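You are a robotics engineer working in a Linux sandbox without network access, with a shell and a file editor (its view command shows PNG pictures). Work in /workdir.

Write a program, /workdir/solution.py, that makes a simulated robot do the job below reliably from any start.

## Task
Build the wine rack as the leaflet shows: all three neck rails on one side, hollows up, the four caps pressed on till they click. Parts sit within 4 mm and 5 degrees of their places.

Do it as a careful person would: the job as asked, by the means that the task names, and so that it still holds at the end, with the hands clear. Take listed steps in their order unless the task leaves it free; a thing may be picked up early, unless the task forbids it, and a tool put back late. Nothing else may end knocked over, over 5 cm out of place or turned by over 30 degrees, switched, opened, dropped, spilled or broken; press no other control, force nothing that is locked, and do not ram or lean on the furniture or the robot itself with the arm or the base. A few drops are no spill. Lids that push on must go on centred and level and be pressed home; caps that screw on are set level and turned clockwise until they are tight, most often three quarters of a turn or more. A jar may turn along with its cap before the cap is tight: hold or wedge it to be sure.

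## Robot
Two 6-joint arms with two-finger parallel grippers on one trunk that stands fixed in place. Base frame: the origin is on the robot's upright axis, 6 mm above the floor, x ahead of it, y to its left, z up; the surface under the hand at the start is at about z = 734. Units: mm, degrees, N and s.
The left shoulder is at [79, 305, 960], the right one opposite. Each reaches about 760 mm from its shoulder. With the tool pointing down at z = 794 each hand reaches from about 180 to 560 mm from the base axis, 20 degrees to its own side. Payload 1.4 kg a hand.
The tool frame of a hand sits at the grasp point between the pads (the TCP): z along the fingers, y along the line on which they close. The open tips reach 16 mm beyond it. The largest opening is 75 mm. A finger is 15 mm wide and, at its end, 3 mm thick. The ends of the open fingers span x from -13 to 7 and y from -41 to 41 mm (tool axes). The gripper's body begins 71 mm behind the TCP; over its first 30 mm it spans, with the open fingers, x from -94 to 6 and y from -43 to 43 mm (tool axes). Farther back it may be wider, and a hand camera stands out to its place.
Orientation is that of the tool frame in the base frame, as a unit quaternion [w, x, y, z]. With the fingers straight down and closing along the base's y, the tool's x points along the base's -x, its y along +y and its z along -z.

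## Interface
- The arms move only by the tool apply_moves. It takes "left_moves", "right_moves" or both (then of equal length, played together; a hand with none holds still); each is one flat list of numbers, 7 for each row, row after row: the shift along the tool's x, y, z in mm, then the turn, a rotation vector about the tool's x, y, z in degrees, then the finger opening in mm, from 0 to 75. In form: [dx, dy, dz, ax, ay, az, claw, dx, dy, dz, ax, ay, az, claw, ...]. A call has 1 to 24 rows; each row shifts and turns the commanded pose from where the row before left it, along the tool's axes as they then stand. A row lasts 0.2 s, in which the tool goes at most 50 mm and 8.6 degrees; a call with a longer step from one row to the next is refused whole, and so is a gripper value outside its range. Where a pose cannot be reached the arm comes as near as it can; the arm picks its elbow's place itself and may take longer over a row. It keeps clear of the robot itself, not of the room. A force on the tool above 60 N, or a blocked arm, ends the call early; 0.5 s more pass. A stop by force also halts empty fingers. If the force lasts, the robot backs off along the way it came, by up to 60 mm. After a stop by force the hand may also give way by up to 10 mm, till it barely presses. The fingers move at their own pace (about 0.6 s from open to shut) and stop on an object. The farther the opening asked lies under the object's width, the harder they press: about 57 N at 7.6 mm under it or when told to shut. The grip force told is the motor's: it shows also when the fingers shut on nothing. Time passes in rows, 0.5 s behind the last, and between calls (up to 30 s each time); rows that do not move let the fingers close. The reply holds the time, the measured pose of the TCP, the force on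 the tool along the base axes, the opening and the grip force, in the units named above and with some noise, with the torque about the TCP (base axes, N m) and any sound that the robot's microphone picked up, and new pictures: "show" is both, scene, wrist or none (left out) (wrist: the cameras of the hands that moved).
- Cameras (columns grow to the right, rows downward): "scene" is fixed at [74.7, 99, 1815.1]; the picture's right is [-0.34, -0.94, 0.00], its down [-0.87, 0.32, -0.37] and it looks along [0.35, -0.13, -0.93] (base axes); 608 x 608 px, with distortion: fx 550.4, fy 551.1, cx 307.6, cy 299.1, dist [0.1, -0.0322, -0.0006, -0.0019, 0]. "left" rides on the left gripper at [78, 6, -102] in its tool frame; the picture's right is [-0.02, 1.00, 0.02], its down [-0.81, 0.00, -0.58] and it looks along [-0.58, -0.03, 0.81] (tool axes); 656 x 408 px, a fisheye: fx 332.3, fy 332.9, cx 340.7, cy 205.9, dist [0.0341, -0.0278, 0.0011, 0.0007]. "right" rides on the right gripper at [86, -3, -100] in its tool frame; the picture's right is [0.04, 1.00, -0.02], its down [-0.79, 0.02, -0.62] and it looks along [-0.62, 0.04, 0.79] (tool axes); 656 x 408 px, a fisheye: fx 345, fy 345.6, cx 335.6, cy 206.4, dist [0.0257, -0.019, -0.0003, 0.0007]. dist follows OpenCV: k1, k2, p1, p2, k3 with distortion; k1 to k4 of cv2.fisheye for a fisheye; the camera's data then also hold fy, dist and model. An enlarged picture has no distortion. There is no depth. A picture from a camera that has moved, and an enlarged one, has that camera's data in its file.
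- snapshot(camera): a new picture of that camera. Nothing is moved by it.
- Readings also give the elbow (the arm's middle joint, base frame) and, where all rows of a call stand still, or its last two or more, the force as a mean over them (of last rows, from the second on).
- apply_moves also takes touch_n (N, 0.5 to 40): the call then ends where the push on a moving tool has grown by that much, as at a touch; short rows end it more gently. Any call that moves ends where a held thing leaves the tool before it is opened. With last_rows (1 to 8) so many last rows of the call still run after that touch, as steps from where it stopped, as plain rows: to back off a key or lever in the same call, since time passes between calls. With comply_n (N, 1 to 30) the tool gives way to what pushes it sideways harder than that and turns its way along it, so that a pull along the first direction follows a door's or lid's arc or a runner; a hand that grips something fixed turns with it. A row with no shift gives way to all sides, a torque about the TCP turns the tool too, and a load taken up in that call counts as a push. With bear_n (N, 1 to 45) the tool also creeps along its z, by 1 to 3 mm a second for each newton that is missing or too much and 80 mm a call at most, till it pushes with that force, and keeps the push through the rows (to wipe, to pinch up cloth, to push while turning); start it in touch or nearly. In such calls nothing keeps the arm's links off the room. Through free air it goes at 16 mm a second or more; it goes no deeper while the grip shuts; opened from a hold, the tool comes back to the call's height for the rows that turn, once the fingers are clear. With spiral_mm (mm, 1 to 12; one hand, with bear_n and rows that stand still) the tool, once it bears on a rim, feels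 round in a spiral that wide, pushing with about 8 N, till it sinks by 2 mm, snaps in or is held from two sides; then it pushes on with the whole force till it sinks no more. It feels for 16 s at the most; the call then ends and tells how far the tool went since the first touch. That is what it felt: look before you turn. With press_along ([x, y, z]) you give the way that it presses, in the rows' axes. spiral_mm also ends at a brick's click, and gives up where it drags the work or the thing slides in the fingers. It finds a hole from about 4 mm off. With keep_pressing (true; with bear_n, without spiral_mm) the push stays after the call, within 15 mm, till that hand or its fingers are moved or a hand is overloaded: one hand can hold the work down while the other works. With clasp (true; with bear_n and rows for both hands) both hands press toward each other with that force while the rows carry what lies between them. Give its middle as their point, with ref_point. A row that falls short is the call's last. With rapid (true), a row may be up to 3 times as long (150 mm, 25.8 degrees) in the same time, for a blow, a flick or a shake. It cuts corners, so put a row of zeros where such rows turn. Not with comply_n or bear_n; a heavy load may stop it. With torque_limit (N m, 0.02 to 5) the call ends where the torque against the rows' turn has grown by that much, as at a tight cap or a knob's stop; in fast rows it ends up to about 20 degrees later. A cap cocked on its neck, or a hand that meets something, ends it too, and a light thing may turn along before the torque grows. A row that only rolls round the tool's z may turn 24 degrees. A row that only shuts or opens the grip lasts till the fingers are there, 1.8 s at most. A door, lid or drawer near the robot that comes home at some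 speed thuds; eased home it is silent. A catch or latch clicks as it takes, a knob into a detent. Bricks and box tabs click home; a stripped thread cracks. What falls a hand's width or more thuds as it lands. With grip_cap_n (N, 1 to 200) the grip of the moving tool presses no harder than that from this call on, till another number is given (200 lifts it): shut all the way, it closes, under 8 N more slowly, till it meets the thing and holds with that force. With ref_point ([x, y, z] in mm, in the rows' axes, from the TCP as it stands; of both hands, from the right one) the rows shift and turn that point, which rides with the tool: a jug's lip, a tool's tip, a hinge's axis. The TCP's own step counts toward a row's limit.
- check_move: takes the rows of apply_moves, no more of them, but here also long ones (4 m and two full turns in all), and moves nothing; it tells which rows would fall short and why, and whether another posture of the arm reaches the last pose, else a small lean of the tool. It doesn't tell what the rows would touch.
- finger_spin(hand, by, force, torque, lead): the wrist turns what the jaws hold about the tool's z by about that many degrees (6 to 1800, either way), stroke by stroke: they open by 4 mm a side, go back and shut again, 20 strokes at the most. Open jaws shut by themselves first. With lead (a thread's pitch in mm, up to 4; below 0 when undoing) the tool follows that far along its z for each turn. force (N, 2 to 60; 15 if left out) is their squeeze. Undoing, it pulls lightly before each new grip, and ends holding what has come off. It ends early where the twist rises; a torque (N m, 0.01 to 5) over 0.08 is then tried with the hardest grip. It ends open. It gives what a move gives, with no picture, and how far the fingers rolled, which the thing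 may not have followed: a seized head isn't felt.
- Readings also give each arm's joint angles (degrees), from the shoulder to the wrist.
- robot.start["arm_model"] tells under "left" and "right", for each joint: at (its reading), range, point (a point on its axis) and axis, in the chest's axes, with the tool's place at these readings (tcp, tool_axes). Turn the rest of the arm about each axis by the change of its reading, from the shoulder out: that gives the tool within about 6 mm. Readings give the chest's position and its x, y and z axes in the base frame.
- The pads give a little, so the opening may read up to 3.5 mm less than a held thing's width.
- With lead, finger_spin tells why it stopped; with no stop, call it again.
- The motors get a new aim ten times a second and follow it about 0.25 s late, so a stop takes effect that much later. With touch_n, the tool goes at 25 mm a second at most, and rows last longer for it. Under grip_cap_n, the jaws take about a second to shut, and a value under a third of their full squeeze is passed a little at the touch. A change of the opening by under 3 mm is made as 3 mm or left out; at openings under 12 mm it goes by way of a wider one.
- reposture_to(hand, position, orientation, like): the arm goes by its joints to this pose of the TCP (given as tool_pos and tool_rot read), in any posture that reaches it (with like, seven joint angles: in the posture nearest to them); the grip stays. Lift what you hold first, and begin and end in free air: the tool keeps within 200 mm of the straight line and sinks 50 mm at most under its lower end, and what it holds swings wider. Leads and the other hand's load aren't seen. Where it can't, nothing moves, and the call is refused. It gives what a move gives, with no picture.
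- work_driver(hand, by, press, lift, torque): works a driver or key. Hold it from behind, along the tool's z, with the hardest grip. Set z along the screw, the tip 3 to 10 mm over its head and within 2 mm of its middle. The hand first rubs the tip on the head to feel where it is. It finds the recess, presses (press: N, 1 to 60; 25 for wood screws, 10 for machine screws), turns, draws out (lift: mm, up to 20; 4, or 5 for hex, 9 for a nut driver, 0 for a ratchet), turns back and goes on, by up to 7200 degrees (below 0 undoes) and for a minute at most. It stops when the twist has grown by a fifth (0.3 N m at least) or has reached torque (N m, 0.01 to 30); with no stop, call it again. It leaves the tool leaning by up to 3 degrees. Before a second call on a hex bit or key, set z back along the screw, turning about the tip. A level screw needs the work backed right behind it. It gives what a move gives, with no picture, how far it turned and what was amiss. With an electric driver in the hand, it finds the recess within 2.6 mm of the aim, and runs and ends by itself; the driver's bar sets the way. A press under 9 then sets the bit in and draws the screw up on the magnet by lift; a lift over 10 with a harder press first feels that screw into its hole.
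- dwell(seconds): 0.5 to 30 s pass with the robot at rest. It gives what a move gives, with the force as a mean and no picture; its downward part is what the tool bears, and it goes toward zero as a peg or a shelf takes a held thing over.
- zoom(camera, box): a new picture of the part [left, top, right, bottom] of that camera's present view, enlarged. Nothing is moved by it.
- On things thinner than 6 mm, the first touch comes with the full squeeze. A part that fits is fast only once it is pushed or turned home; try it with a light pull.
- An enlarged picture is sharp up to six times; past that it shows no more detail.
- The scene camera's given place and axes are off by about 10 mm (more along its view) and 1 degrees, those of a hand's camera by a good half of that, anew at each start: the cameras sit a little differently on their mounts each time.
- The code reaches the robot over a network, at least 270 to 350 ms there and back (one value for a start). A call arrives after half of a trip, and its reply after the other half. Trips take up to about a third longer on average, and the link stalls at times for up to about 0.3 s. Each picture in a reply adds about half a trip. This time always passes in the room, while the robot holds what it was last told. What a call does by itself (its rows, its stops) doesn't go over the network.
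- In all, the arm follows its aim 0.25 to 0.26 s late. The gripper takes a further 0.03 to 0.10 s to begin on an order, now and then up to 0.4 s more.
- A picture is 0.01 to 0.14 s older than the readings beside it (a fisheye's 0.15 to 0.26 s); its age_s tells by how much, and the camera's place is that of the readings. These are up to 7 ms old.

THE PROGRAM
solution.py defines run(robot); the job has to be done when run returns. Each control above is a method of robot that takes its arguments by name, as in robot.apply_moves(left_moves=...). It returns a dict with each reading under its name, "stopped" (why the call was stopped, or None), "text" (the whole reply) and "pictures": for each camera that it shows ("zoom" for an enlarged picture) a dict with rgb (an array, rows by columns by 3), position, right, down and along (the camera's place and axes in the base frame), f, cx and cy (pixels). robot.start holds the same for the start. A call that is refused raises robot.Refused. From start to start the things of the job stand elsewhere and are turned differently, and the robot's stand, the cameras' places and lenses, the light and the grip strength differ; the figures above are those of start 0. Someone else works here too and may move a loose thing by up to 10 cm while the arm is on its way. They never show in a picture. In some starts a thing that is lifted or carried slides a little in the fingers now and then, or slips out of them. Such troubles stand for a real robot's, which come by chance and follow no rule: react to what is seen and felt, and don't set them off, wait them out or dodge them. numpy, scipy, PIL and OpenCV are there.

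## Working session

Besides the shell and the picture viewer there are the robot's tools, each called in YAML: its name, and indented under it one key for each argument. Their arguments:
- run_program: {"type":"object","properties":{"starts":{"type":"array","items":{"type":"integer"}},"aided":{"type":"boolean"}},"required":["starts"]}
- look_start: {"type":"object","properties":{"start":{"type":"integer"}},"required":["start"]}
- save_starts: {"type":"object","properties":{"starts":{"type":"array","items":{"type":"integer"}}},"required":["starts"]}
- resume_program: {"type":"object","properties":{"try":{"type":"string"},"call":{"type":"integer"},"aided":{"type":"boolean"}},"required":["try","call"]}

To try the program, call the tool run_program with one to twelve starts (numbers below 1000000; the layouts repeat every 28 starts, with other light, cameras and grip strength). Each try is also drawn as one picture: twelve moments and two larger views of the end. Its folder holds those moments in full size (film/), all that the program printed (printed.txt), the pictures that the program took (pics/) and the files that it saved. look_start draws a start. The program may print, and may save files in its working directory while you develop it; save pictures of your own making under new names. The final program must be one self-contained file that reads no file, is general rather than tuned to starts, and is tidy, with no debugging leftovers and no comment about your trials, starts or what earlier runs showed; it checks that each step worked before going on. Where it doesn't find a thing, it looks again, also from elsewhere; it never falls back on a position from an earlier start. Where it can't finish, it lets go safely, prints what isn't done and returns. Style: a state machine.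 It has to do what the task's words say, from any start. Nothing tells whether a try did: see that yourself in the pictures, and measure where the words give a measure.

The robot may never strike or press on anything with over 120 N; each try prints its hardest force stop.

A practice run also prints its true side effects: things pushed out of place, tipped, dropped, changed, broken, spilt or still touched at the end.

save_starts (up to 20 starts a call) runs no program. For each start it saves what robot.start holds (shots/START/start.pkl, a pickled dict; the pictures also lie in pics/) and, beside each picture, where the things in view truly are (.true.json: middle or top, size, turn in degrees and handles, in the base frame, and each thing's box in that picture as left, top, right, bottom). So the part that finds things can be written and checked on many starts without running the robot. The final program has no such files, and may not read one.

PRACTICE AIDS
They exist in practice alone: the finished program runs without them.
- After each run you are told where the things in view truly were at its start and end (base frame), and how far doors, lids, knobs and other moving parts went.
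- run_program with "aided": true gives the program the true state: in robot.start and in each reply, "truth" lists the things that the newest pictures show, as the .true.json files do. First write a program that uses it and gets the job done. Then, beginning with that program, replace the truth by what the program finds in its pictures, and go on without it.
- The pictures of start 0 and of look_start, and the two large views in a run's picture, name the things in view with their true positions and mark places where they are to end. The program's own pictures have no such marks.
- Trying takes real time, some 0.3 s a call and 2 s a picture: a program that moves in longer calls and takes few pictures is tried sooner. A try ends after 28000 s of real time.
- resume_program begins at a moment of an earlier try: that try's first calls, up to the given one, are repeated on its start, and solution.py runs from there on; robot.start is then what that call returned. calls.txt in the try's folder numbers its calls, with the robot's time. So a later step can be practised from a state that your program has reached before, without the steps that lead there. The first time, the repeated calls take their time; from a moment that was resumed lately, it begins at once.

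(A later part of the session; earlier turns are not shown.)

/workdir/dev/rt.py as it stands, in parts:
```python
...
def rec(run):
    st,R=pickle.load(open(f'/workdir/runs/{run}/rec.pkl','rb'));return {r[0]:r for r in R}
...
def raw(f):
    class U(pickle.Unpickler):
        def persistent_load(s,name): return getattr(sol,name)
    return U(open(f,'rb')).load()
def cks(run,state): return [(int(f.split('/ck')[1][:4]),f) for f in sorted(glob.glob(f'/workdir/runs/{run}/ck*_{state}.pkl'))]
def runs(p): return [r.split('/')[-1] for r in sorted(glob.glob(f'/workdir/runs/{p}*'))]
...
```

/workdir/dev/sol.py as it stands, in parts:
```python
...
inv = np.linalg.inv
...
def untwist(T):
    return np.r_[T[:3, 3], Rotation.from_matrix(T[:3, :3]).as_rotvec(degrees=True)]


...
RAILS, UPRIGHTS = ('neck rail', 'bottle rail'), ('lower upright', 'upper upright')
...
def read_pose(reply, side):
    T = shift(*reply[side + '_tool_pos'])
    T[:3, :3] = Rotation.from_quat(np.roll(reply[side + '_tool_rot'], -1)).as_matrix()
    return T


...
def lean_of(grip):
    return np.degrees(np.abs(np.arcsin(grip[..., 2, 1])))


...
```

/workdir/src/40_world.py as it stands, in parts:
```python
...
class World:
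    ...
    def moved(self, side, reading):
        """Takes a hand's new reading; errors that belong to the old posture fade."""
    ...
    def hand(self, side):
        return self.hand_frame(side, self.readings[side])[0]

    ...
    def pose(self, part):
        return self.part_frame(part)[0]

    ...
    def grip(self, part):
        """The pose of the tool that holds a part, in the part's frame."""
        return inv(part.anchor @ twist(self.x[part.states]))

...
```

```bash
cd /workdir; cat src/50_find.py; cat dev/debug_tail.py; cat dev/ed.py; cat dev/sumr.sh; cat dev/seg.sh
```

```text
# ---------------------------------------------------------------- finding the parts

CELL = 3.
MAP = np.stack(np.meshgrid(np.arange(60, 1020, CELL), np.arange(-690, 900, CELL), indexing='ij'), -1)
HOLDER_HEIGHT = 8.                          # of the plate that the uprights come on


def table_redness(views):
    """The redness under which one camera shows the table, its least red large area."""
    counts, bins = np.histogram(np.concatenate([view.redness()[view.open] for view in views]), 150, (-1.2, .3))
    counts = ndimage.gaussian_filter1d(counts.astype(float), 3)
    peaks = (counts == ndimage.maximum_filter1d(counts, 15)) & (counts > .15 * counts.max())
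    return bins[np.argmax(peaks)] + .13


def cover_map(world, views, height):
    """For each cell: 0 where bare table shows, 1 where only unknown things do, NaN where nothing does."""
    points = np.dstack([MAP, np.full(MAP.shape[:2], world.table + height)]).astype(np.float32)
    shown = [view.lookup(view.open * (1 + view.bare.astype(np.uint8)), view.project(points)) for view in views]
    cover = np.where(np.max(shown, 0) == 2, 0, np.nan).astype(np.float32)
    cover[MAP[..., 0] < SHELF.high[0] + 20] = np.nan
    for value, code in ((0, 2), (1, 1)):
        for view, codes in zip(views, shown):
            ask = np.isnan(cover) & (codes == code)
            ask[ask] = ~world.hidden(view.pose[:3, 3], points[ask])
            cover[ask] = value
    return cover


def on_map(values, points):
    i = np.clip((points[..., :2] - MAP[0, 0]) / CELL + .5, 0, np.array(values.shape) - 1).astype(int)
    return values[i[..., 0], i[..., 1]]


def distance_to(cells):
    """Signed distance of each cell from a region of the map."""
    outer, inner = (cv2.distanceTransform(c.astype(np.uint8), cv2.DIST_L2, 5) for c in (~cells, cells))
    return CELL * np.clip(outer - inner, -1e3, 1e3)


def box_mean(image, length, width, yaw):
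    """The mean of a map over a turned rectangle round each cell."""
    n = int(np.hypot(length, width) / 2 / CELL)
    offsets = CELL * np.stack(np.mgrid[-n:n + 1, -n:n + 1], -1) @ turn('z', yaw)[:2, :2]
    kernel = (np.abs(offsets) <= (length / 2, width / 2)).all(-1).astype(np.float32)
    return cv2.filter2D(image, -1, kernel / kernel.sum())


def footprint(cover, size, yaw, rim):
    """For each cell: the cover inside a rectangle of this size, and in a band round it."""
    inner, tight, wide = (box_mean(cover, *(size + extra), yaw) for extra in (-rim, rim, 3 * rim))
    share = float(np.prod(size + rim) / np.prod(size + 3 * rim))
    return inner, (wide - share * tight) / (1 - share)


def edge_score(kind, poses, scale, views, pieces, smeared):
    """For each pose of a part: how much of its outline lies on edges of the pictures."""
    edges = SHAPES[kind].edges
    found = expected = 0
    for view in views:
        in_camera = inv(view.pose) @ poses
        eyes = -(in_camera[:, None, :3, 3] @ in_camera[:, :3, :3])[:, 0] / scale
        shown, bounding = visible_pieces(edges, eyes, view.focal[0])
        sums = np.cumsum(shown * (.5 + .5 * bounding) * norm(edges[:, 1]))
        ends = sums[len(edges) - 1::len(edges)]
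        lengths = np.diff(ends, prepend=0)
        picks = np.searchsorted(sums, ends[:, None] - lengths[:, None] * (np.arange(pieces) + .5) / pieces)
        middle, step = (edges[:, k][picks % len(edges)] * scale for k in (0, 1))
        uv = view.pixels(carry(in_camera, middle))
        direction = view.pixels(carry(in_camera, middle + unit(step))) - uv
        weight = view.lookup(view.open, uv) * norm(direction) / pieces
        found += (weight * view.edge_support(uv, direction, smeared)).sum(1)
        expected += weight.sum(1)
    return found / (expected + .1)


def climb(world, kind, pose, views):
    """Nudges a pose on the table to where its outline fits best. Gives the score and the pose."""
    for width in (5, 2, 1.2, .7, .35):
        x, y, yaw = np.c_[np.zeros(3), width * world.random.normal(size=(3, 40))]
        if width > 2 and kind not in ROUND:
            (x, y), yaw = 2 * x * pose[:2, :1], 0
        tries = shift(*pose[:2, 3]) @ shift(x, y) @ turn('z', yaw / 2) @ shift(*-pose[:2, 3]) @ pose
        score = edge_score(kind, tries, world.scale, views, 100, width > 1.5)
        pose = tries[score.argmax()]
    return score.max(), pose


def guess_base(world, view):
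    """The large rectangle with bare table round it that is most like the base: score and pose."""
    yaws = np.arange(0, 180, 6)
    cover = np.nan_to_num(cover_map(world, [view], BOARD), nan=.55)
    prints = (footprint(cover, SHAPES['base'].size[:2] * world.scale, yaw, 24) for yaw in yaws)
    score = np.array([2 * inside[::2, ::2] - around[::2, ::2] - 1 for inside, around in prints])
    k, i, j = np.unravel_index(np.argsort(-score, axis=None)[:1500], score.shape)
    poses = shift(*MAP[2 * i, 2 * j].T, world.table) @ turn('z', yaws[k])
    score = score[k, i, j] + in_batches(lambda some: edge_score('base', some, world.scale, [view], 80, True), poses, 200)
    return score.max(), poses[score.argmax()]


def search(world, kinds, views, cover, floor):
    """Yields (score, pose, kind) for parts of these kinds on the covered cells, the clearest first."""
    size = SHAPES[kinds[0]].size[:2] * world.scale
    yaws = np.arange(0, 180, 180 if kinds[0] in ROUND else 3)
    cover, places = np.nan_to_num(cover, nan=.8), []
    for yaw in yaws:
        inside, around = footprint(cover, size, yaw, 8)
        fit = (inside > .88) & ((around < .85) | (floor > 0))
        places.append(np.c_[MAP[fit], np.full(fit.sum(), yaw), around[fit] + world.random.random(fit.sum())])
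    places = np.concatenate(places)
    x, y, yaw, _ = places[np.argsort(places[:, 3])[:20000]].T
    poses = shift(x, y, world.table + on_map(floor, np.c_[x, y])) @ turn('z', yaw)
    poses = poses[world.distance(poses[:, :3, 3] + 10 * Z, world.resting()) > 7]
    score = in_batches(lambda some: edge_score(kinds[0], some, world.scale, views, 24, True), poses, 400)
    while len(poses):
        best = score.argmax()
        fit = max(((*climb(world, kind, poses[best], views), kind) for kind in kinds), key=lambda f: f[0])
        yield fit
        apart = (np.abs(carry(inv(fit[1]), poses[:, :3, 3])[:, :2]) > .9 * size).any(1)
        apart[best] = False
        poses, score = poses[apart], score[apart]


class Room:
    """Distance maps of what is not a part: the table's rim, the uprights' holder, tall things, the wall."""

    def __init__(self, cover, uprights):
        regions, _ = ndimage.label(distance_to(cover == 0) < -8)
        sizes = np.bincount(regions.ravel())
        bare = MAP[(regions > 0) & (sizes[regions] > .05 * sizes[1:].max())]
        corners = cv2.boxPoints(cv2.minAreaRect(bare.astype(np.float32)))
        middles = (corners + np.roll(corners, 1, 0)) / 2
        normals = unit(middles - corners.mean(0))
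        beyond = MAP @ normals.T - (middles * normals).sum(1) - 8
        self.rim = -beyond.max(-1)
        large = distance_to(distance_to((cover == 1) & (self.rim > 0)) < -33) < 38
        cells = np.zeros(cover.shape, bool)
        for place in uprights:
            cells |= norm(MAP - place[:2]) < 75
        self.holder = distance_to(ndimage.binary_opening(cells & (cover != 0) & (self.rim > 0), np.ones((15, 15))))
        self.tall = distance_to(large & (cover != 0) & ~cells)
        self.wall = -beyond[..., normals[:, 1].argmax()]


def calibrate_cameras(world, views):
    """Fits the fingers in the mean of each camera's pictures, where all else is washed out."""
    for side in SIDES:
        own = [view for view in views if view.side == side]
        mean = copy.copy(own[0])
        mean.rgb, mean.gap = np.mean([view.rgb for view in own], 0), np.mean([view.gap for view in own])
        world.mounts[side] = inv(mean.reading) @ mean.pose
        world.observe(mean)
        for view in own:
            view.mask_hand(world.mount(side))
        world.table_redness[side] = table_redness(own)
        for view in own:
            world.prepare(view)


def find_base(world, views):
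    """Finds the base with each hand's camera, and by it the errors of both arms. None if it doesn't show."""
    twins = []
    for side in SIDES:
        world.parts.clear()
        guesses = sorted(((*guess_base(world, view), view) for view in views if view.side == side),
                         key=lambda guess: -guess[0])
        twins.append(world.add('base', guesses[0][1], 25 * ON_TABLE))
        for doubt, (_, _, view) in itertools.product((12, 4), guesses):
            world.observe(view, doubt)
    world.fuse(*twins)
    for side in SIDES:
        length, share = np.transpose([world.observe(view)[twins[1]] for view in views if view.side == side])
        if length @ share <= .6 * length.sum():
            return None
    return twins[1]


def lacking(world, kinds):
    return sum(KIT[kind] for kind in kinds) - sum(part.kind in kinds for part in world.parts)


def places_of(world, kinds):
    return np.array([world.pose(part)[:2, 3] for part in world.parts if part.kind in kinds])


def find_parts(world, views, known_room=None):
    """Adds the parts of the kit that are still lacking and show in the views. Gives the room round them."""
    for kinds in (RAILS, UPRIGHTS, ('side tie',), ('cap',), ()):
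        if not lacking(world, kinds) and (kinds or known_room):
            continue
        cover = cover_map(world, views, 4)
        room = known_room or Room(cover, places_of(world, UPRIGHTS))
        if not kinds:
            return room
        floor = np.zeros(cover.shape)
        cover[(room.rim < -10) | (room.tall < 5) & (kinds[0] in ('side tie', 'cap'))] = 0
        if kinds == UPRIGHTS:
            cover *= cover_map(world, views, SLEEVE)
            floor[(room.holder < 0) | (known_room is None)] = HOLDER_HEIGHT
        fits = itertools.islice(search(world, kinds, views, cover, floor), lacking(world, kinds) + 3)
        for score, pose, kind in sorted(fits, key=lambda fit: -fit[0]):
            if kind in UPRIGHTS:
                kind = max(UPRIGHTS, key=lambda twin: lacking(world, (twin,)))
            if score > .42 and lacking(world, (kind,)):
                world.add(kind, pose, 1.5 * ON_TABLE + np.array([0, 0, 1, .4, .4, 0]) * (kind in UPRIGHTS))


def sort_uprights(world):
    """The uprights look alike, but come in two rows: the lower ones in front, and behind those that take the caps."""
    places = places_of(world, UPRIGHTS)
    places -= np.median(places, 0)
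    across = min(turn('z', np.arange(-89, 90))[:, :2, 0], key=lambda way: np.ptp(np.sort(places @ way).reshape(2, 4), 1).min())
    uprights = [part for part in world.parts if part.kind in UPRIGHTS]
    for rank, i in enumerate(np.argsort(places @ across)):
        uprights[i].kind = UPRIGHTS[rank // 4]
# ================= DEBUG TAIL (not part of the final program)
import pickle as _pk, zlib as _zl, time as _tm, traceback as _tb, os as _os
RESUME = None
STOP = None
np.set_printoptions(suppress=True, precision=1, linewidth=200, floatmode='fixed')
_D = dict(n=0, job=None, rec=[], t0=_tm.time(), save=True)
_real_run = run
def _f(v): return '[' + ' '.join(f'{x:.1f}' for x in v) + ']'
class _Rec:
    def __init__(s, robot): s.robot, s.start, s.Refused = robot, robot.start, robot.Refused
    def __getattr__(s, name):
        def call(**kw):
            try: r = getattr(s.robot, name)(**kw)
            finally: _D['n'] += 1
            _D['rec'].append((_D['n'], name, kw, {**r, 'pictures': {k: {a: b for a, b in p.items() if a != 'rgb'} for k, p in r.get('pictures', {}).items()}}))
            odd = [l for l in r['text'].split('\n') if not l.startswith(('clock', 'left_', 'right_', 'chest', 'left joints', 'right joints', 'picture')) and 'pics/' not in l]
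            j = _D['job']; msg = ''
            for side in SIDES:
                if side + '_moves' in kw:
                    w = j.world; old = w.readings[side]; w.readings[side] = read_pose(r, side)
                    msg += f" {side[0]}{len(kw[side + '_moves']) // 7} gap{r[side + '_finger_gap']} F{_f(r.get(side + '_mean force', r[side + '_force']))}"
                    try:
                        e = j.errand
                        if e and e.side == side and e.part in w.parts:
                            if e.part.holder == side: msg += ' goal' + _f(untwist(inv(j.goal()) @ w.pose(e.part)))
                            elif e.part.holder == 'table': msg += ' grip' + _f(untwist(inv(w.pose(e.part) @ e.grip) @ w.hand(side)))
                    except Exception as ex: msg += repr(ex)
                    w.readings[side] = old
            print(f"  {_D['n']}{msg}", *odd, r['stopped'] or '')
            return r
        return call
_observe = World.observe
def _obs(w, view, *a, **k):
    j = _D['job']; hand = lambda: w.hand_frame(view.side, view.reading)[0]
    watch = [p for p in ([j.base] + ([j.errand.part] if j.errand else [])) if p in w.parts] if j and j.planner else []
    before = [inv(hand()) @ w.pose(p) for p in watch]
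    A = _observe(w, view, *a, **k)
    if watch: print('    see', *(f"{p.kind}({A[p][0]:.0f},{A[p][1]:.2f}){_f(untwist(inv(b) @ inv(hand()) @ w.pose(p)))}" for p, b in zip(watch, before)),
                    'low:', *(f'{p.kind[0]}{w.parts.index(p)}({l:.0f},{s:.2f})' for p, (l, s) in A.items() if l > 60 and s < .5), f's{w.scale:.4f}')
    return A
World.observe = _obs
def _dump(job, name):
    robot, reply = job.arms.robot, job.arms.reply
    job.arms.robot, job.arms.reply = None, {**reply, 'pictures': {}}
    room = job.planner.room
    if not _os.path.exists('room.pkl'): open('room.pkl', 'wb').write(_zl.compress(_pk.dumps(room.__dict__)))
    job.planner.room = None
    class P(_pk.Pickler):
        def persistent_id(s, o): return o.__name__ if isinstance(o, type) and globals().get(o.__name__) is o and o.__module__ == Job.__module__ else None
    with open(f"ck{_D['n']:04d}_{name}.pkl", 'wb') as f: P(f).dump(job.__dict__)
    job.arms.robot, job.arms.reply, job.planner.room = robot, reply, room
def _load(path):
    class U(_pk.Unpickler):
        def persistent_load(s, name): return globals()[name]
    job = Job.__new__(Job); job.__dict__ = U(open(path, 'rb')).load()
    job.planner.room = Room.__new__(Room); job.planner.room.__dict__ = _pk.loads(_zl.decompress(open(_os.path.dirname(path) + '/room.pkl', 'rb').read()))
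    return job
class _Stop(BaseException): pass
def _state(name):
    f = getattr(Job, name)
    def g(job, *a):
        _D['job'] = job; e = job.errand; done = sum(bool(s.part) for s in job.seats)
        info = f"{e.side} {e.part.kind} cost {e.cost:.0f} tilt {np.degrees(np.arcsin(-e.grip[2, 0])):.0f} lean {np.degrees(np.arcsin(e.grip[2, 1])):.0f} at {_f(e.grip[:3, 3])} from {_f(job.world.pose(e.part)[:3, 3])} to {'seat' if e.spot is None else 'spot'} {_f(job.goal()[:3, 3])}" if e and name == 'reach' else ''
        print(f"{name.upper()} #{_D['n']} done {done} t{_tm.time() - _D['t0']:.0f} {info}", *a, flush=True)
        if _D['save'] and job.planner and name in ('choose', 'grasp', 'insert', 'press', 'search', 'recover', 'set_down', 'inspect', 'finish'): _dump(job, name)
        if STOP and STOP(job, name, done): raise _Stop
        try: return f(job, *a)
        except Trouble as t:
            print('TROUBLE', t, [x.name for x in _tb.extract_tb(t.__traceback__)][1:]); raise
    setattr(Job, name, g)
_names = list(Job.__dict__)
for _n in _names[_names.index('survey'):]:
    if not _n.startswith('_'): _state(_n)
def run(robot):
    robot = _Rec(robot)
    try:
        if RESUME:
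            job = _D['job'] = _load(RESUME); fresh = Job(robot)
            for a, b in ((job, fresh), (job.arms, fresh.arms), (job.world, fresh.world)): a.__dict__ = {**b.__dict__, **a.__dict__}
            job.arms.robot = robot; _D['n'] = int(RESUME.split('/ck')[1][:4])
            job.run(getattr(job, RESUME.split('/ck')[1][5:-4]))
        else: _real_run(robot)
    except _Stop: print('STOPPED')
    except Exception: print('CRASH', _tb.format_exc())
    if _D['save']:
        _pk.dump(({**robot.start, 'pictures': {}}, _D['rec']), open('rec.pkl', 'wb'))
        print(f"END t{_tm.time() - _D['t0']:.0f} cpu{_tm.process_time():.0f}" + '\n' * 3000)
import glob
def sub(old,new,count=1):
    hits=[f for f in sorted(glob.glob('/workdir/src/*.py')) if old in open(f).read()]
    assert len(hits)==1 and (count==0 or open(hits[0]).read().count(old)==count),(hits,old[:70])
    s=open(hits[0]).read();open(hits[0],'w').write(s.replace(old,new))
def block(start,end,new):
    """replace from `start` up to (not including) `end`; end=None -> end of file"""
    hits=[f for f in sorted(glob.glob('/workdir/src/*.py')) if start in open(f).read()]
    assert len(hits)==1,(hits,start)
    s=open(hits[0]).read();assert s.count(start)==1,start
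    i=s.index(start);j=len(s) if end is None else s.index(end,i+len(start))
    open(hits[0],'w').write(s[:i]+new+s[j:])
#!/bin/bash
for d in /workdir/runs/$1*; do echo "== $(basename $d) snaps $(grep -c snap $d/printed.txt) $(grep -E '^END|rack is built|Not fitted' $d/printed.txt | tr '\n' ' ')"; grep -E '^[A-Z_]+ #|TROUBLE|CRASH|thud' $d/printed.txt | grep -B1 -E 'TROUBLE|CRASH|^SEARCH|^FIND_RACK|thud' | grep -v '^--' | cut -c1-${2:-150} | head -${3:-30}; done
#!/bin/bash
# seg.sh run from to
awk -v a=$2 -v b=$3 '{ if ($0 ~ /^  [0-9]+ /) n=$1+0; if (n>=a && n<=b && NF) print }' /workdir/runs/$1/printed.txt | awk '/see/ {if(!p)print; else l=$0; p=1; next} {if(l)print l; l=""; p=0; print}' | cut -c1-${4:-190}
```

```bash
cd /workdir; grep -n -E 'TROUBLE' runs/024_start123/printed.txt; grep -n -B42 -A3 'TROUBLE the cap did not click' runs/024_start123/printed.txt | cut -c1-170 | head -70
```

```text
945:TROUBLE the cap did not click ['press']
962:TROUBLE something holds up the left hand ['insert', 'steer', 'check_free']
980:TROUBLE something holds up the left hand ['insert', 'steer', 'check_free']
903-  628 l2 gap41.4 F[-2.3 -0.6 -2.0] 
904-    see base(2050,0.90)[-0.6 -0.8 -0.0 0.0 0.0 -0.1] cap(72,0.96)[0.0 -1.2 0.1 0.0 0.0 -0.1] low: s0.9707
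905-CHOOSE #628 done 18 t2464 
906-REACH #628 done 18 t2464 left cap cost 4 tilt 40 lean 0 at [-3.7 6.4 18.6] from [438.5 -220.3 749.6] to seat [526.4 172.1 1013.6]
907-  629 l20 gap41.4 F[1.2 -1.0 0.6] grip[5.8 91.8 -372.4 -8.5 5.8 -7.4] 
908-  630 l19 gap41.4 F[0.5 0.8 1.1] grip[-5.8 -50.9 -154.5 -1.3 0.7 -1.6] 
909-  631 l19 gap41.4 F[-3.9 4.8 0.8] grip[0.7 -1.7 -52.3 -0.1 0.2 0.0] 
910-  632 l2 gap41.4 F[-3.1 3.6 0.4] grip[0.7 -1.7 -52.3 -0.1 0.2 0.0] 
911-    see base(0,0.80)[0.4 0.3 -0.2 0.0 -0.0 0.1] cap(60,0.96)[0.7 0.7 -0.3 0.0 0.0 0.1] low: s0.9708
912-GRASP #632 done 18 t2492 
913-  633 l4 gap41.4 F[-4.8 6.1 1.1] grip[-0.1 -0.5 -35.6 0.3 0.2 -0.1] 
914-  634 l6 gap41.4 F[-6.1 7.8 1.5] grip[0.0 0.8 -5.4 0.1 -0.3 0.0] 
915-  635 l3 gap41.4 F[-4.8 7.1 1.3] grip[0.1 -0.5 0.1 0.2 0.1 0.1] 
916-  636 l4 gap23.4 F[0.7 -0.2 -0.0] grip[2.1 -0.3 1.0 0.2 0.1 0.1] 
917-  637 l4 gap23.4 F[1.1 -1.7 -1.8] goal[-275.2 -292.7 -253.8 0.1 -0.1 -31.6] 
918-  638 l2 gap23.4 F[0.7 -0.3 -1.6] goal[-275.2 -292.7 -253.8 0.1 -0.1 -31.6] 
919-    see base(0,0.80)[0.0 0.0 -0.0 0.0 -0.0 -0.0] cap(38,0.89)[0.0 0.0 0.0 -0.0 0.0 -0.0] low: s0.9708
920-CARRY #638 done 18 t2502 
921-  639 l19 gap23.4 F[3.4 -4.3 3.1] goal[-227.0 -155.6 27.8 4.3 -5.9 -28.2] 
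922-  640 l19 gap23.4 F[-2.0 0.5 -1.5] goal[0.7 3.3 22.9 0.5 0.3 0.1] 
923-  641 l2 gap23.4 F[-2.7 0.5 -1.7] goal[0.7 3.3 22.8 0.5 0.3 0.1] 
924-    see base(1090,0.95)[1.3 0.4 -0.9 -0.0 -0.0 -0.0] cap(38,0.91)[-0.0 0.1 -0.1 0.1 0.0 0.0] low: s0.9707
925-INSERT #641 done 18 t2518 
926-  642 l3 gap23.4 F[5.6 -0.7 2.9] goal[-0.3 -0.2 17.3 0.3 0.1 -0.0] 
927-  643 l3 gap23.4 F[0.8 0.2 0.4] goal[0.4 -0.8 15.5 0.0 -0.1 -0.0] 
928-  644 l2 gap23.4 F[0.6 -0.2 0.2] goal[0.4 -0.8 15.5 0.0 -0.1 -0.0] 
929-    see base(1164,0.95)[-0.3 -1.0 -0.1 -0.0 0.0 -0.2] cap(38,0.91)[-0.1 0.1 0.0 0.1 0.1 0.0] low: s0.9707
930-  645 l3 gap23.4 F[5.8 -1.0 2.4] goal[0.9 -0.1 13.0 -0.3 0.2 0.1] 
931-  646 l3 gap23.4 F[2.9 -0.1 0.2] goal[-0.1 -0.6 13.1 0.1 -0.2 0.2] 
932-  647 l5 gap23.4 F[2.1 -0.7 5.8] goal[3.2 -2.8 12.3 -1.3 -0.9 -0.4] 
933-PRESS #647 done 18 t2538 
934-  648 l8 gap23.4 F[-2.8 0.7 6.5] goal[2.5 -4.7 11.1 -1.5 -1.0 -0.4] 
935-  649 l8 gap23.4 F[-3.0 0.2 10.0] goal[3.6 -4.3 9.2 -1.6 -1.1 -0.4] 
936-  650 l8 gap23.5 F[-1.6 -0.1 12.6] goal[2.8 -2.6 4.1 -0.9 -0.4 -0.4] 
937-  651 l8 gap23.5 F[-2.1 -0.2 16.7] goal[3.8 -2.8 2.9 -0.9 -0.5 -0.5] 
938-  652 l8 gap23.5 F[-0.5 -0.1 18.0] goal[2.1 -1.8 -3.3 -0.0 0.0 -0.6] 
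939-  653 l8 gap23.5 F[0.6 0.1 19.2] goal[1.9 -1.5 -6.3 0.2 0.3 -0.6] 
940-  654 l8 gap23.5 F[-0.6 -0.4 23.0] goal[2.1 -1.4 -9.5 0.6 0.4 -0.6] 
941-  655 l7 gap23.5 F[2.6 -0.9 28.3] goal[2.9 -1.2 -10.4 0.3 0.4 -0.6] 
942-  656 l7 gap23.5 F[0.5 -0.2 31.6] goal[1.8 -2.5 -12.0 0.4 0.6 -0.7] 
943-  657 l13 gap23.5 F[4.6 -0.8 12.5] goal[2.1 -0.9 0.7 0.1 -0.4 -0.7] 
944-  658 l12 gap23.5 F[0.5 -0.4 -0.4] goal[2.9 -1.1 4.5 -0.5 -0.6 -0.5] 
945:TROUBLE the cap did not click ['press']
946-Trouble: the cap did not click.
947-RECOVER #658 done 18 t2770 
948-  659 l3 gap23.5 F[-3.2 -0.4 -1.2] goal[4.7 0.5 4.7 -0.4 -0.6 -0.4] 
```

```bash
cd /workdir; for d in runs/024_*; do echo $d; grep -B1 -E '^PRESS' $d/printed.txt | grep -v -E '^PRESS|^--' | cut -c1-120; done
```

```text
runs/024_start112
  603 r6 gap22.4 F[6.2 2.1 2.6] goal[0.4 -0.1 3.7 0.2 -0.0 0.0] 
  633 r6 gap22.6 F[5.5 1.1 2.8] goal[0.1 0.0 3.3 0.2 0.3 -0.1] 
  660 r6 gap22.4 F[1.1 1.2 2.3] goal[0.9 0.3 5.2 0.1 0.1 0.0] 
  689 r6 gap22.4 F[4.0 4.5 2.9] goal[-0.2 0.1 2.6 -0.3 -0.0 0.1] 
runs/024_start113
  602 r6 gap23.7 F[6.7 4.9 4.0] goal[0.5 -0.8 4.4 -0.0 -0.1 -0.2] 
  627 r6 gap23.7 F[2.5 1.4 2.4] goal[0.4 -0.1 4.9 -0.1 0.2 0.0] 
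  657 r6 gap24.1 F[3.3 5.1 2.7] goal[-0.3 -0.3 3.7 -0.3 -0.0 -0.1] 
  682 r6 gap23.7 F[1.8 3.6 2.5] goal[0.3 -0.1 5.0 -0.0 -0.0 -0.1] 
runs/024_start114
runs/024_start115
  701 r6 gap23.7 F[-1.1 -5.6 -2.5] goal[-0.1 0.0 6.2 -0.2 -0.0 0.3] 
  728 r6 gap23.3 F[0.0 0.7 1.4] goal[0.8 -0.6 5.0 -0.1 -0.3 -0.2] 
  758 r6 gap23.3 F[6.0 4.8 3.4] goal[0.0 -0.2 3.6 -0.1 0.4 -0.0] 
runs/024_start117
  698 l6 gap25.5 F[1.0 -4.1 2.3] goal[0.5 -0.6 4.8 -0.2 0.1 -0.2] 
  740 r6 gap25.5 F[1.7 5.3 6.8] goal[2.3 4.0 12.3 1.4 -0.7 -0.0] 
  772 r6 gap26.0 F[4.4 4.1 3.6] goal[-1.7 0.5 5.3 -0.2 0.0 0.3] 
  836 l5 gap25.5 F[2.1 0.2 6.2] goal[1.5 -3.3 10.8 -0.8 -0.9 0.2] 
runs/024_start118
  573 r6 gap22.0 F[5.6 2.5 2.4] goal[-0.2 0.0 4.7 -0.1 -0.1 0.0] 
  598 r6 gap22.0 F[1.1 -0.1 0.0] goal[0.1 0.2 4.3 -0.1 -0.2 0.0] 
  626 r5 gap22.3 F[1.6 2.8 2.6] goal[-0.4 -0.5 3.8 -0.1 -0.0 -0.2] 
  654 r5 gap22.3 F[4.7 6.5 3.1] goal[-0.1 0.2 4.5 0.2 -0.1 -0.1] 
runs/024_start121
  629 l6 gap24.8 F[3.0 -0.5 0.7] goal[-0.5 0.4 5.7 0.2 -0.1 0.1] 
  661 r6 gap24.8 F[2.8 1.4 1.9] goal[0.2 -0.2 5.1 -0.3 -0.2 -0.2] 
  692 r6 gap24.8 F[2.7 5.7 2.9] goal[-1.1 0.5 3.3 -0.2 0.4 0.0] 
  722 r5 gap24.8 F[2.8 4.3 2.6] goal[-0.1 -0.1 5.7 0.2 0.0 -0.1] 
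runs/024_start122
  646 r5 gap24.5 F[3.9 6.0 3.2] goal[0.0 0.4 5.0 -0.0 0.1 0.1] 
  673 r6 gap24.2 F[1.8 3.3 2.4] goal[-0.3 -0.1 5.7 0.0 -0.4 -0.0] 
  718 r6 gap24.2 F[1.7 0.6 1.7] goal[-0.4 0.9 6.1 0.1 -0.2 -0.1] 
  750 l5 gap24.2 F[5.0 -2.4 2.6] goal[0.3 0.5 3.4 -0.1 0.1 0.2] 
runs/024_start123
  585 r5 gap23.2 F[3.3 6.5 3.2] goal[-0.3 -0.5 4.9 -0.1 0.1 0.0] 
  618 l6 gap23.4 F[3.6 1.6 2.2] goal[-0.0 -0.7 5.3 0.0 -0.0 0.0] 
  647 l5 gap23.4 F[2.1 -0.7 5.8] goal[3.2 -2.8 12.3 -1.3 -0.9 -0.4] 
  710 l6 gap23.2 F[4.9 -0.1 2.2] goal[0.3 -0.7 5.3 -0.1 -0.1 -0.0] 
  738 l6 gap23.5 F[2.0 -2.2 2.5] goal[-0.7 1.0 4.3 -0.2 -0.1 0.2] 
runs/024_start125
  643 r6 gap22.4 F[1.8 1.3 0.3] goal[0.8 -0.5 4.7 -0.1 -0.2 -0.1] 
  673 r5 gap22.3 F[2.3 5.3 2.6] goal[0.7 -1.1 4.2 -0.0 0.0 0.0] 
  707 l6 gap22.4 F[4.1 -2.4 1.9] goal[0.3 -0.0 4.6 0.1 -0.2 -0.2] 
  742 r6 gap22.3 F[4.2 2.6 2.2] goal[0.5 0.1 2.9 -0.0 0.0 0.2] 
```

```bash
cd /workdir; dev/seg.sh 024_start117 734 748 150; echo; dev/seg.sh 024_start117 830 843 150; grep -E '^REACH.* cap ' runs/024_start117/printed.txt | cut -c1-170
```

```text
  734 r21 gap25.5 F[-5.1 -5.0 -5.6] goal[183.2 -199.6 44.6 3.1 3.2 -29.8] 
  735 r21 gap25.5 F[0.8 2.7 2.2] goal[0.3 -0.1 22.1 -0.2 0.1 -0.1] 
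  736 r2 gap25.5 F[0.7 2.2 1.8] goal[0.3 -0.1 22.1 -0.2 0.1 -0.1] 
    see base(930,0.95)[-1.2 -0.9 -0.1 -0.1 0.0 -0.2] cap(41,0.92)[-0.1 -0.1 -0.0 -0.1 0.1 -0.0] low: s1.0528
INSERT #736 done 17 t2804 
  737 r3 gap25.5 F[2.3 6.8 3.3] goal[-0.4 -0.1 18.7 -0.0 0.1 0.0] 
  738 r3 gap25.5 F[1.6 5.6 3.4] goal[0.3 -0.1 15.2 -0.0 0.1 0.0] 
  739 r2 gap25.5 F[1.9 5.0 3.0] goal[0.3 -0.1 15.2 -0.0 0.1 0.0] 
    see base(956,0.97)[-0.1 -0.8 0.0 -0.0 -0.0 -0.1] cap(41,0.92)[-0.1 -0.1 0.0 -0.1 0.1 -0.0] low: s1.0528
  740 r6 gap25.5 F[1.7 5.3 6.8] goal[2.3 4.0 12.3 1.4 -0.7 -0.0] 
PRESS #740 done 17 t2820 
  741 r8 gap25.5 F[0.5 2.2 5.1] goal[-0.1 -0.3 1.8 -0.7 0.0 0.1] 
  742 r8 gap25.5 F[-1.7 -4.5 4.9] goal[0.0 -0.6 0.4 -0.7 0.2 -0.2] 
  743 r8 gap25.5 F[-0.0 0.2 11.5] goal[0.6 -0.4 -1.0 -1.0 0.2 0.1] 
  744 r8 gap25.5 F[-0.4 0.1 15.8] goal[0.8 -0.9 -3.6 -1.1 0.1 -0.1] heard: snap 
  745 r13 gap25.5 F[2.0 5.8 2.8] goal[0.7 -0.8 1.9 -0.3 0.1 -0.3] 
RELEASE #745 done 17 t2920 
  746 r3 gap25.5 F[-1.6 -4.1 -2.0] goal[0.9 -0.8 0.9 -0.2 0.2 -0.2] 
  747 r4 gap43.4 F[-0.3 0.2 -0.0] goal[0.6 -0.9 1.1 -0.2 0.2 -0.2] 
WITHDRAW #747 done 18 t2939 
  748 r5 gap43.4 F[-2.5 -6.2 -3.6] 

  830 l3 gap25.5 F[3.9 -0.4 2.6] goal[-0.2 -0.9 14.4 -0.1 0.1 0.3] 
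  831 l3 gap25.5 F[-2.2 0.8 -2.4] goal[-0.2 -0.8 16.2 -0.1 0.1 0.3] 
  832 l2 gap25.5 F[-1.7 0.7 -2.2] goal[-0.2 -0.8 16.2 -0.1 0.1 0.3] 
    see base(831,0.95)[-1.4 0.7 -0.3 -0.0 0.0 -0.2] cap(45,0.92)[-0.1 0.2 0.0 0.3 0.2 0.0] low: s1.0527
  833 l3 gap25.5 F[2.9 -0.9 1.4] goal[1.6 0.7 15.2 -0.0 0.0 0.1] 
  834 l3 gap25.5 F[2.8 0.1 1.9] goal[-0.9 -0.2 13.6 -0.0 0.0 -0.3] 
  835 l3 gap25.5 F[0.5 -0.2 -0.2] goal[0.4 0.2 13.6 -0.1 0.1 -0.1] 
  836 l5 gap25.5 F[2.1 0.2 6.2] goal[1.5 -3.3 10.8 -0.8 -0.9 0.2] 
PRESS #836 done 19 t3339 
  837 l8 gap25.5 F[-0.5 0.3 1.3] goal[-1.2 2.4 2.2 0.8 -0.2 -0.1] 
  838 l7 gap25.5 F[-2.0 1.6 4.3] goal[-1.5 1.6 1.2 1.1 -0.3 -0.1] 
  839 l7 gap25.5 F[-0.1 0.1 10.8] goal[-0.7 1.5 0.1 0.9 -0.4 0.0] 
  840 l7 gap25.5 F[0.0 0.4 14.5] goal[-0.5 2.0 -1.4 1.3 -0.5 0.0] 
  841 l7 gap25.5 F[-0.7 0.2 16.1] goal[0.2 2.7 -3.7 1.5 -0.2 0.2] heard: snap 
  842 l14 gap25.5 F[-2.5 0.5 -2.5] goal[-0.4 0.7 2.3 0.5 -0.5 0.1] 
RELEASE #842 done 19 t3461 
  843 l3 gap25.5 F[2.1 -1.0 4.3] goal[0.8 -0.9 1.3 0.1 -0.6 0.0] 
REACH #122 done 0 t536 right cap cost 15 tilt 42 lean 20 at [-7.8 -4.7 22.4] from [694.6 -28.6 750.9] to spot [313.2 -227.7 750.9]
REACH #149 done 0 t604 right cap cost 16 tilt 42 lean 20 at [-7.8 -4.7 22.4] from [697.7 -27.4 750.6] to spot [329.7 -230.4 750.6]
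REACH #678 done 16 t2511 left cap cost 8 tilt -25 lean 0 at [-0.3 -1.9 19.1] from [233.6 35.6 750.7] to seat [294.2 -45.8 1037.1]
REACH #709 done 17 t2707 left cap cost 2 tilt 35 lean 0 at [1.2 6.7 19.0] from [331.0 -229.8 750.6] to seat [262.5 188.1 1037.0]
REACH #722 done 17 t2756 right cap cost 6 tilt 40 lean 0 at [-3.7 -6.4 18.6] from [328.1 -141.5 750.6] to seat [262.5 188.3 1037.0]
REACH #749 done 18 t2942 right cap cost 2 tilt 35 lean 0 at [-6.4 -2.3 19.0] from [542.3 -368.4 750.6] to seat [461.1 -24.6 1037.0]
REACH #781 done 19 t3125 left cap cost 2 tilt 40 lean 0 at [-3.7 6.4 18.6] from [316.4 -288.9 750.6] to seat [431.2 209.3 1036.9]
REACH #808 done 19 t3232 left cap cost 2 tilt 40 lean 0 at [-3.7 6.4 18.6] from [315.1 -287.7 750.6] to seat [430.7 209.5 1036.9]
```

```bash
cd /workdir; cat dev/rt.py; cat dev/build.py
```

```text
# tools for runs made with the debug tail
from tools import *
import glob,soldbg,sol
from PIL import Image
np.set_printoptions(suppress=True,precision=2,linewidth=200,floatmode='maxprec')
def rec(run):
    st,R=pickle.load(open(f'/workdir/runs/{run}/rec.pkl','rb'));return {r[0]:r for r in R}
def ck(run,n):
    f=[f for f in sorted(glob.glob(f'/workdir/runs/{run}/ck*.pkl')) if int(f.split('/ck')[1][:4])<=n][-1]
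    class U(pickle.Unpickler):
        def persistent_load(s,name): return getattr(sol,name)
    job=Job.__new__(Job);job.__dict__=U(open(f,'rb')).load()
    job.planner.room=Room.__new__(Room);job.planner.room.__dict__=pickle.loads(soldbg._zl.decompress(open(f'/workdir/runs/{run}/room.pkl','rb').read()))
    return job
def getview(run,R,n,off=0):
    r=R[n][3];side=list(r['pictures'])[0]
    fs=sorted(glob.glob(f'/workdir/runs/{run}/pics/*.png'),key=lambda f:int(f.split('/')[-1].split('_')[0]));ks=[k for k in R if R[k][3]['pictures']]
    f=fs[ks.index(n)-len(ks)];assert side in f
    return View(side,{**r['pictures'][side],'rgb':np.array(Image.open(f).convert('RGB'))},r)
def show(run,ns,z=1.2,cols=2,off=0):
    R=rec(run);ims=[]
    for n in ns:
        n,c=n if isinstance(n,tuple) else (n,n)
        w=ck(run,c).world;v=getview(run,R,n,off);w.readings[v.side]=v.reading;w.prepare(v);ims.append(draw(w,v,z))
    mont(ims,'/workdir/v/a.png',cols,1,ns)
def raw(f):
    class U(pickle.Unpickler):
        def persistent_load(s,name): return getattr(sol,name)
    return U(open(f,'rb')).load()
def cks(run,state): return [(int(f.split('/ck')[1][:4]),f) for f in sorted(glob.glob(f'/workdir/runs/{run}/ck*_{state}.pkl'))]
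def runs(p): return [r.split('/')[-1] for r in sorted(glob.glob(f'/workdir/runs/{p}*'))]
def drawf(w,v,z=1.5,box=None):
    o=w.outline(v);off,tr=v.edges_across(o.uv,o.direction,3);f=((np.abs(off)<1.3)&(tr>.2)).any(1)
    im=drawo(v.rgb,o.uv[f],o.direction[f],z)
    for u in o.uv[~f]: cv2.circle(im,tuple(((u+.5)*z).astype(int)),2,(255,0,0),-1)
    return im if box is None else np.ascontiguousarray(im[int(box[1]*z):int(box[3]*z),int(box[0]*z):int(box[2]*z)])
def refit(run,n,c=None):
    R=rec(run);j=ck(run,c or n-1);w=j.world;v=getview(run,R,n);w.moved(v.side,v.reading);w.prepare(v);w.loosen(j.base,ON_TABLE);w.observe(v);return w,v,j
"""build.py            -> dev/sol.py only
build.py final      -> solution.py
build.py dbg [RESUME=path] [STOP=expr of job,name,done]"""
import glob,sys
src='\n\n'.join(open(f).read().strip('\n')+'\n' for f in sorted(glob.glob('/workdir/src/*.py')))
tail=open('/workdir/dev/debug_tail.py').read()
open('/workdir/dev/sol.py','w').write(src)
open('/workdir/dev/soldbg.py','w').write(src+'\n\n'+tail)
for a in sys.argv[2:]:
    k,v=a.split('=',1)
    if k=='RESUME': tail=tail.replace('RESUME = None',f"RESUME = '/workdir/runs/{v}'")
    if k=='STOP': tail=tail.replace('STOP = None',f'STOP = lambda job, name, done: {v}')
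    if k=='EXTRA': src+='\n\n'+open(v).read()
if len(sys.argv)>1: open('/workdir/solution.py','w').write(src if sys.argv[1]=='final' else src+'\n\n'+tail)
```

```bash
cd /workdir/dev; python build.py; cat > t38.py <<'E'
from rt import *
rows=[]
for run in runs('024'):
    R=rec(run);G=cks(run,'grasp');I=cks(run,'insert')
    for n,f in I:
        g=[x for x in G if x[0]<n][-1]
        j0,j1=raw(g[1]),raw(f);side=j0.errand.side
        if j1.errand.part.kind!=j0.errand.part.kind: continue
        k=next(k for k in range(g[0]+1,n) if R[k][2].get(side+'_moves',[1]*7)[6]==0)
        w=j0.world;P=w.pose(j0.errand.part)
        for m in range(g[0]+1,k): w.moved(side,read_pose(R[m][3],side))
        H0=w.hand(side);w.moved(side,read_pose(R[k][3],side));H1=w.hand(side)
        d=untwist(inv(H0)@H1)
        p=j1.errand.part;g0=inv(p.anchor);g1=j1.world.grip(p)
        c=untwist(inv(g0)@g1)
        rows.append((p.kind,d,c,lean_of(j0.errand.grip)))
for kinds in (UPRIGHTS,RAILS,('side tie',),('cap',)):
    D=np.array([r[1] for r in rows if r[0] in kinds and r[3]<1]);C=np.array([r[2] for r in rows if r[0] in kinds and r[3]<1])
    print(kinds,len(D),'\n close mean',D.mean(0),'sd',D.std(0),'\n corr mean',C.mean(0),'sd',C.std(0))
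    print(' slopes',[round(np.polyfit(D[:,i],C[:,i],1)[0],2) for i in (0,2)],[round(np.corrcoef(D[:,i],C[:,i])[0,1],2) for i in (0,2)])
E
python t38.py
```

```text
Traceback (most recent call last):
  File "/workdir/dev/t38.py", line 7, in <module>
    j0,j1=raw(g[1]),raw(f);side=j0.errand.side
                                ^^^^^^^^^
AttributeError: 'dict' object has no attribute 'errand'
```

```bash
cd /workdir/dev; sed -i 's/j0,j1=raw(g\[1\]),raw(f)/import types;j0,j1=(types.SimpleNamespace(**raw(x)) for x in (g[1],f))/' t38.py; python t38.py
```

```text
('lower upright', 'upper upright') 80 
 close mean [-0.02 -0.05  0.17  0.01 -0.03  0.02] sd [0.41 0.32 0.35 0.14 0.13 0.13] 
 corr mean [-0.07  0.02  0.01  0.02 -0.12 -0.01] sd [0.4  0.05 0.31 0.06 0.16 0.03]
 slopes [np.float64(-0.3), np.float64(-0.25)] [np.float64(-0.31), np.float64(-0.28)]
('neck rail', 'bottle rail') 63 
 close mean [-0.05  0.07  0.14 -0.    0.02  0.01] sd [0.43 0.4  0.5  0.11 0.11 0.16] 
 corr mean [ 0.55 -0.01 -0.73 -0.06  0.15  0.  ] sd [0.65 0.11 1.59 0.26 0.37 0.17]
 slopes [np.float64(-0.1), np.float64(-0.65)] [np.float64(-0.07), np.float64(-0.21)]
('side tie',) 18 
 close mean [-0.23  0.06  0.34  0.01  0.01  0.07] sd [0.6  0.4  0.43 0.12 0.25 0.14] 
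 corr mean [ 0.19 -0.06 -0.64  0.03  0.09 -0.07] sd [0.62 0.16 0.61 0.17 0.23 0.19]
 slopes [np.float64(-0.26), np.float64(-0.15)] [np.float64(-0.25), np.float64(-0.11)]
('cap',) 38 
 close mean [ 0.03 -0.05  0.18  0.02 -0.02 -0.01] sd [0.82 0.43 0.39 0.12 0.13 0.13] 
 corr mean [ 0.13  0.02  0.1  -0.   -0.04  0.  ] sd [0.54 0.06 0.75 0.05 0.43 0.02]
 slopes [np.float64(0.1), np.float64(0.57)] [np.float64(0.16), np.float64(0.29)]
```

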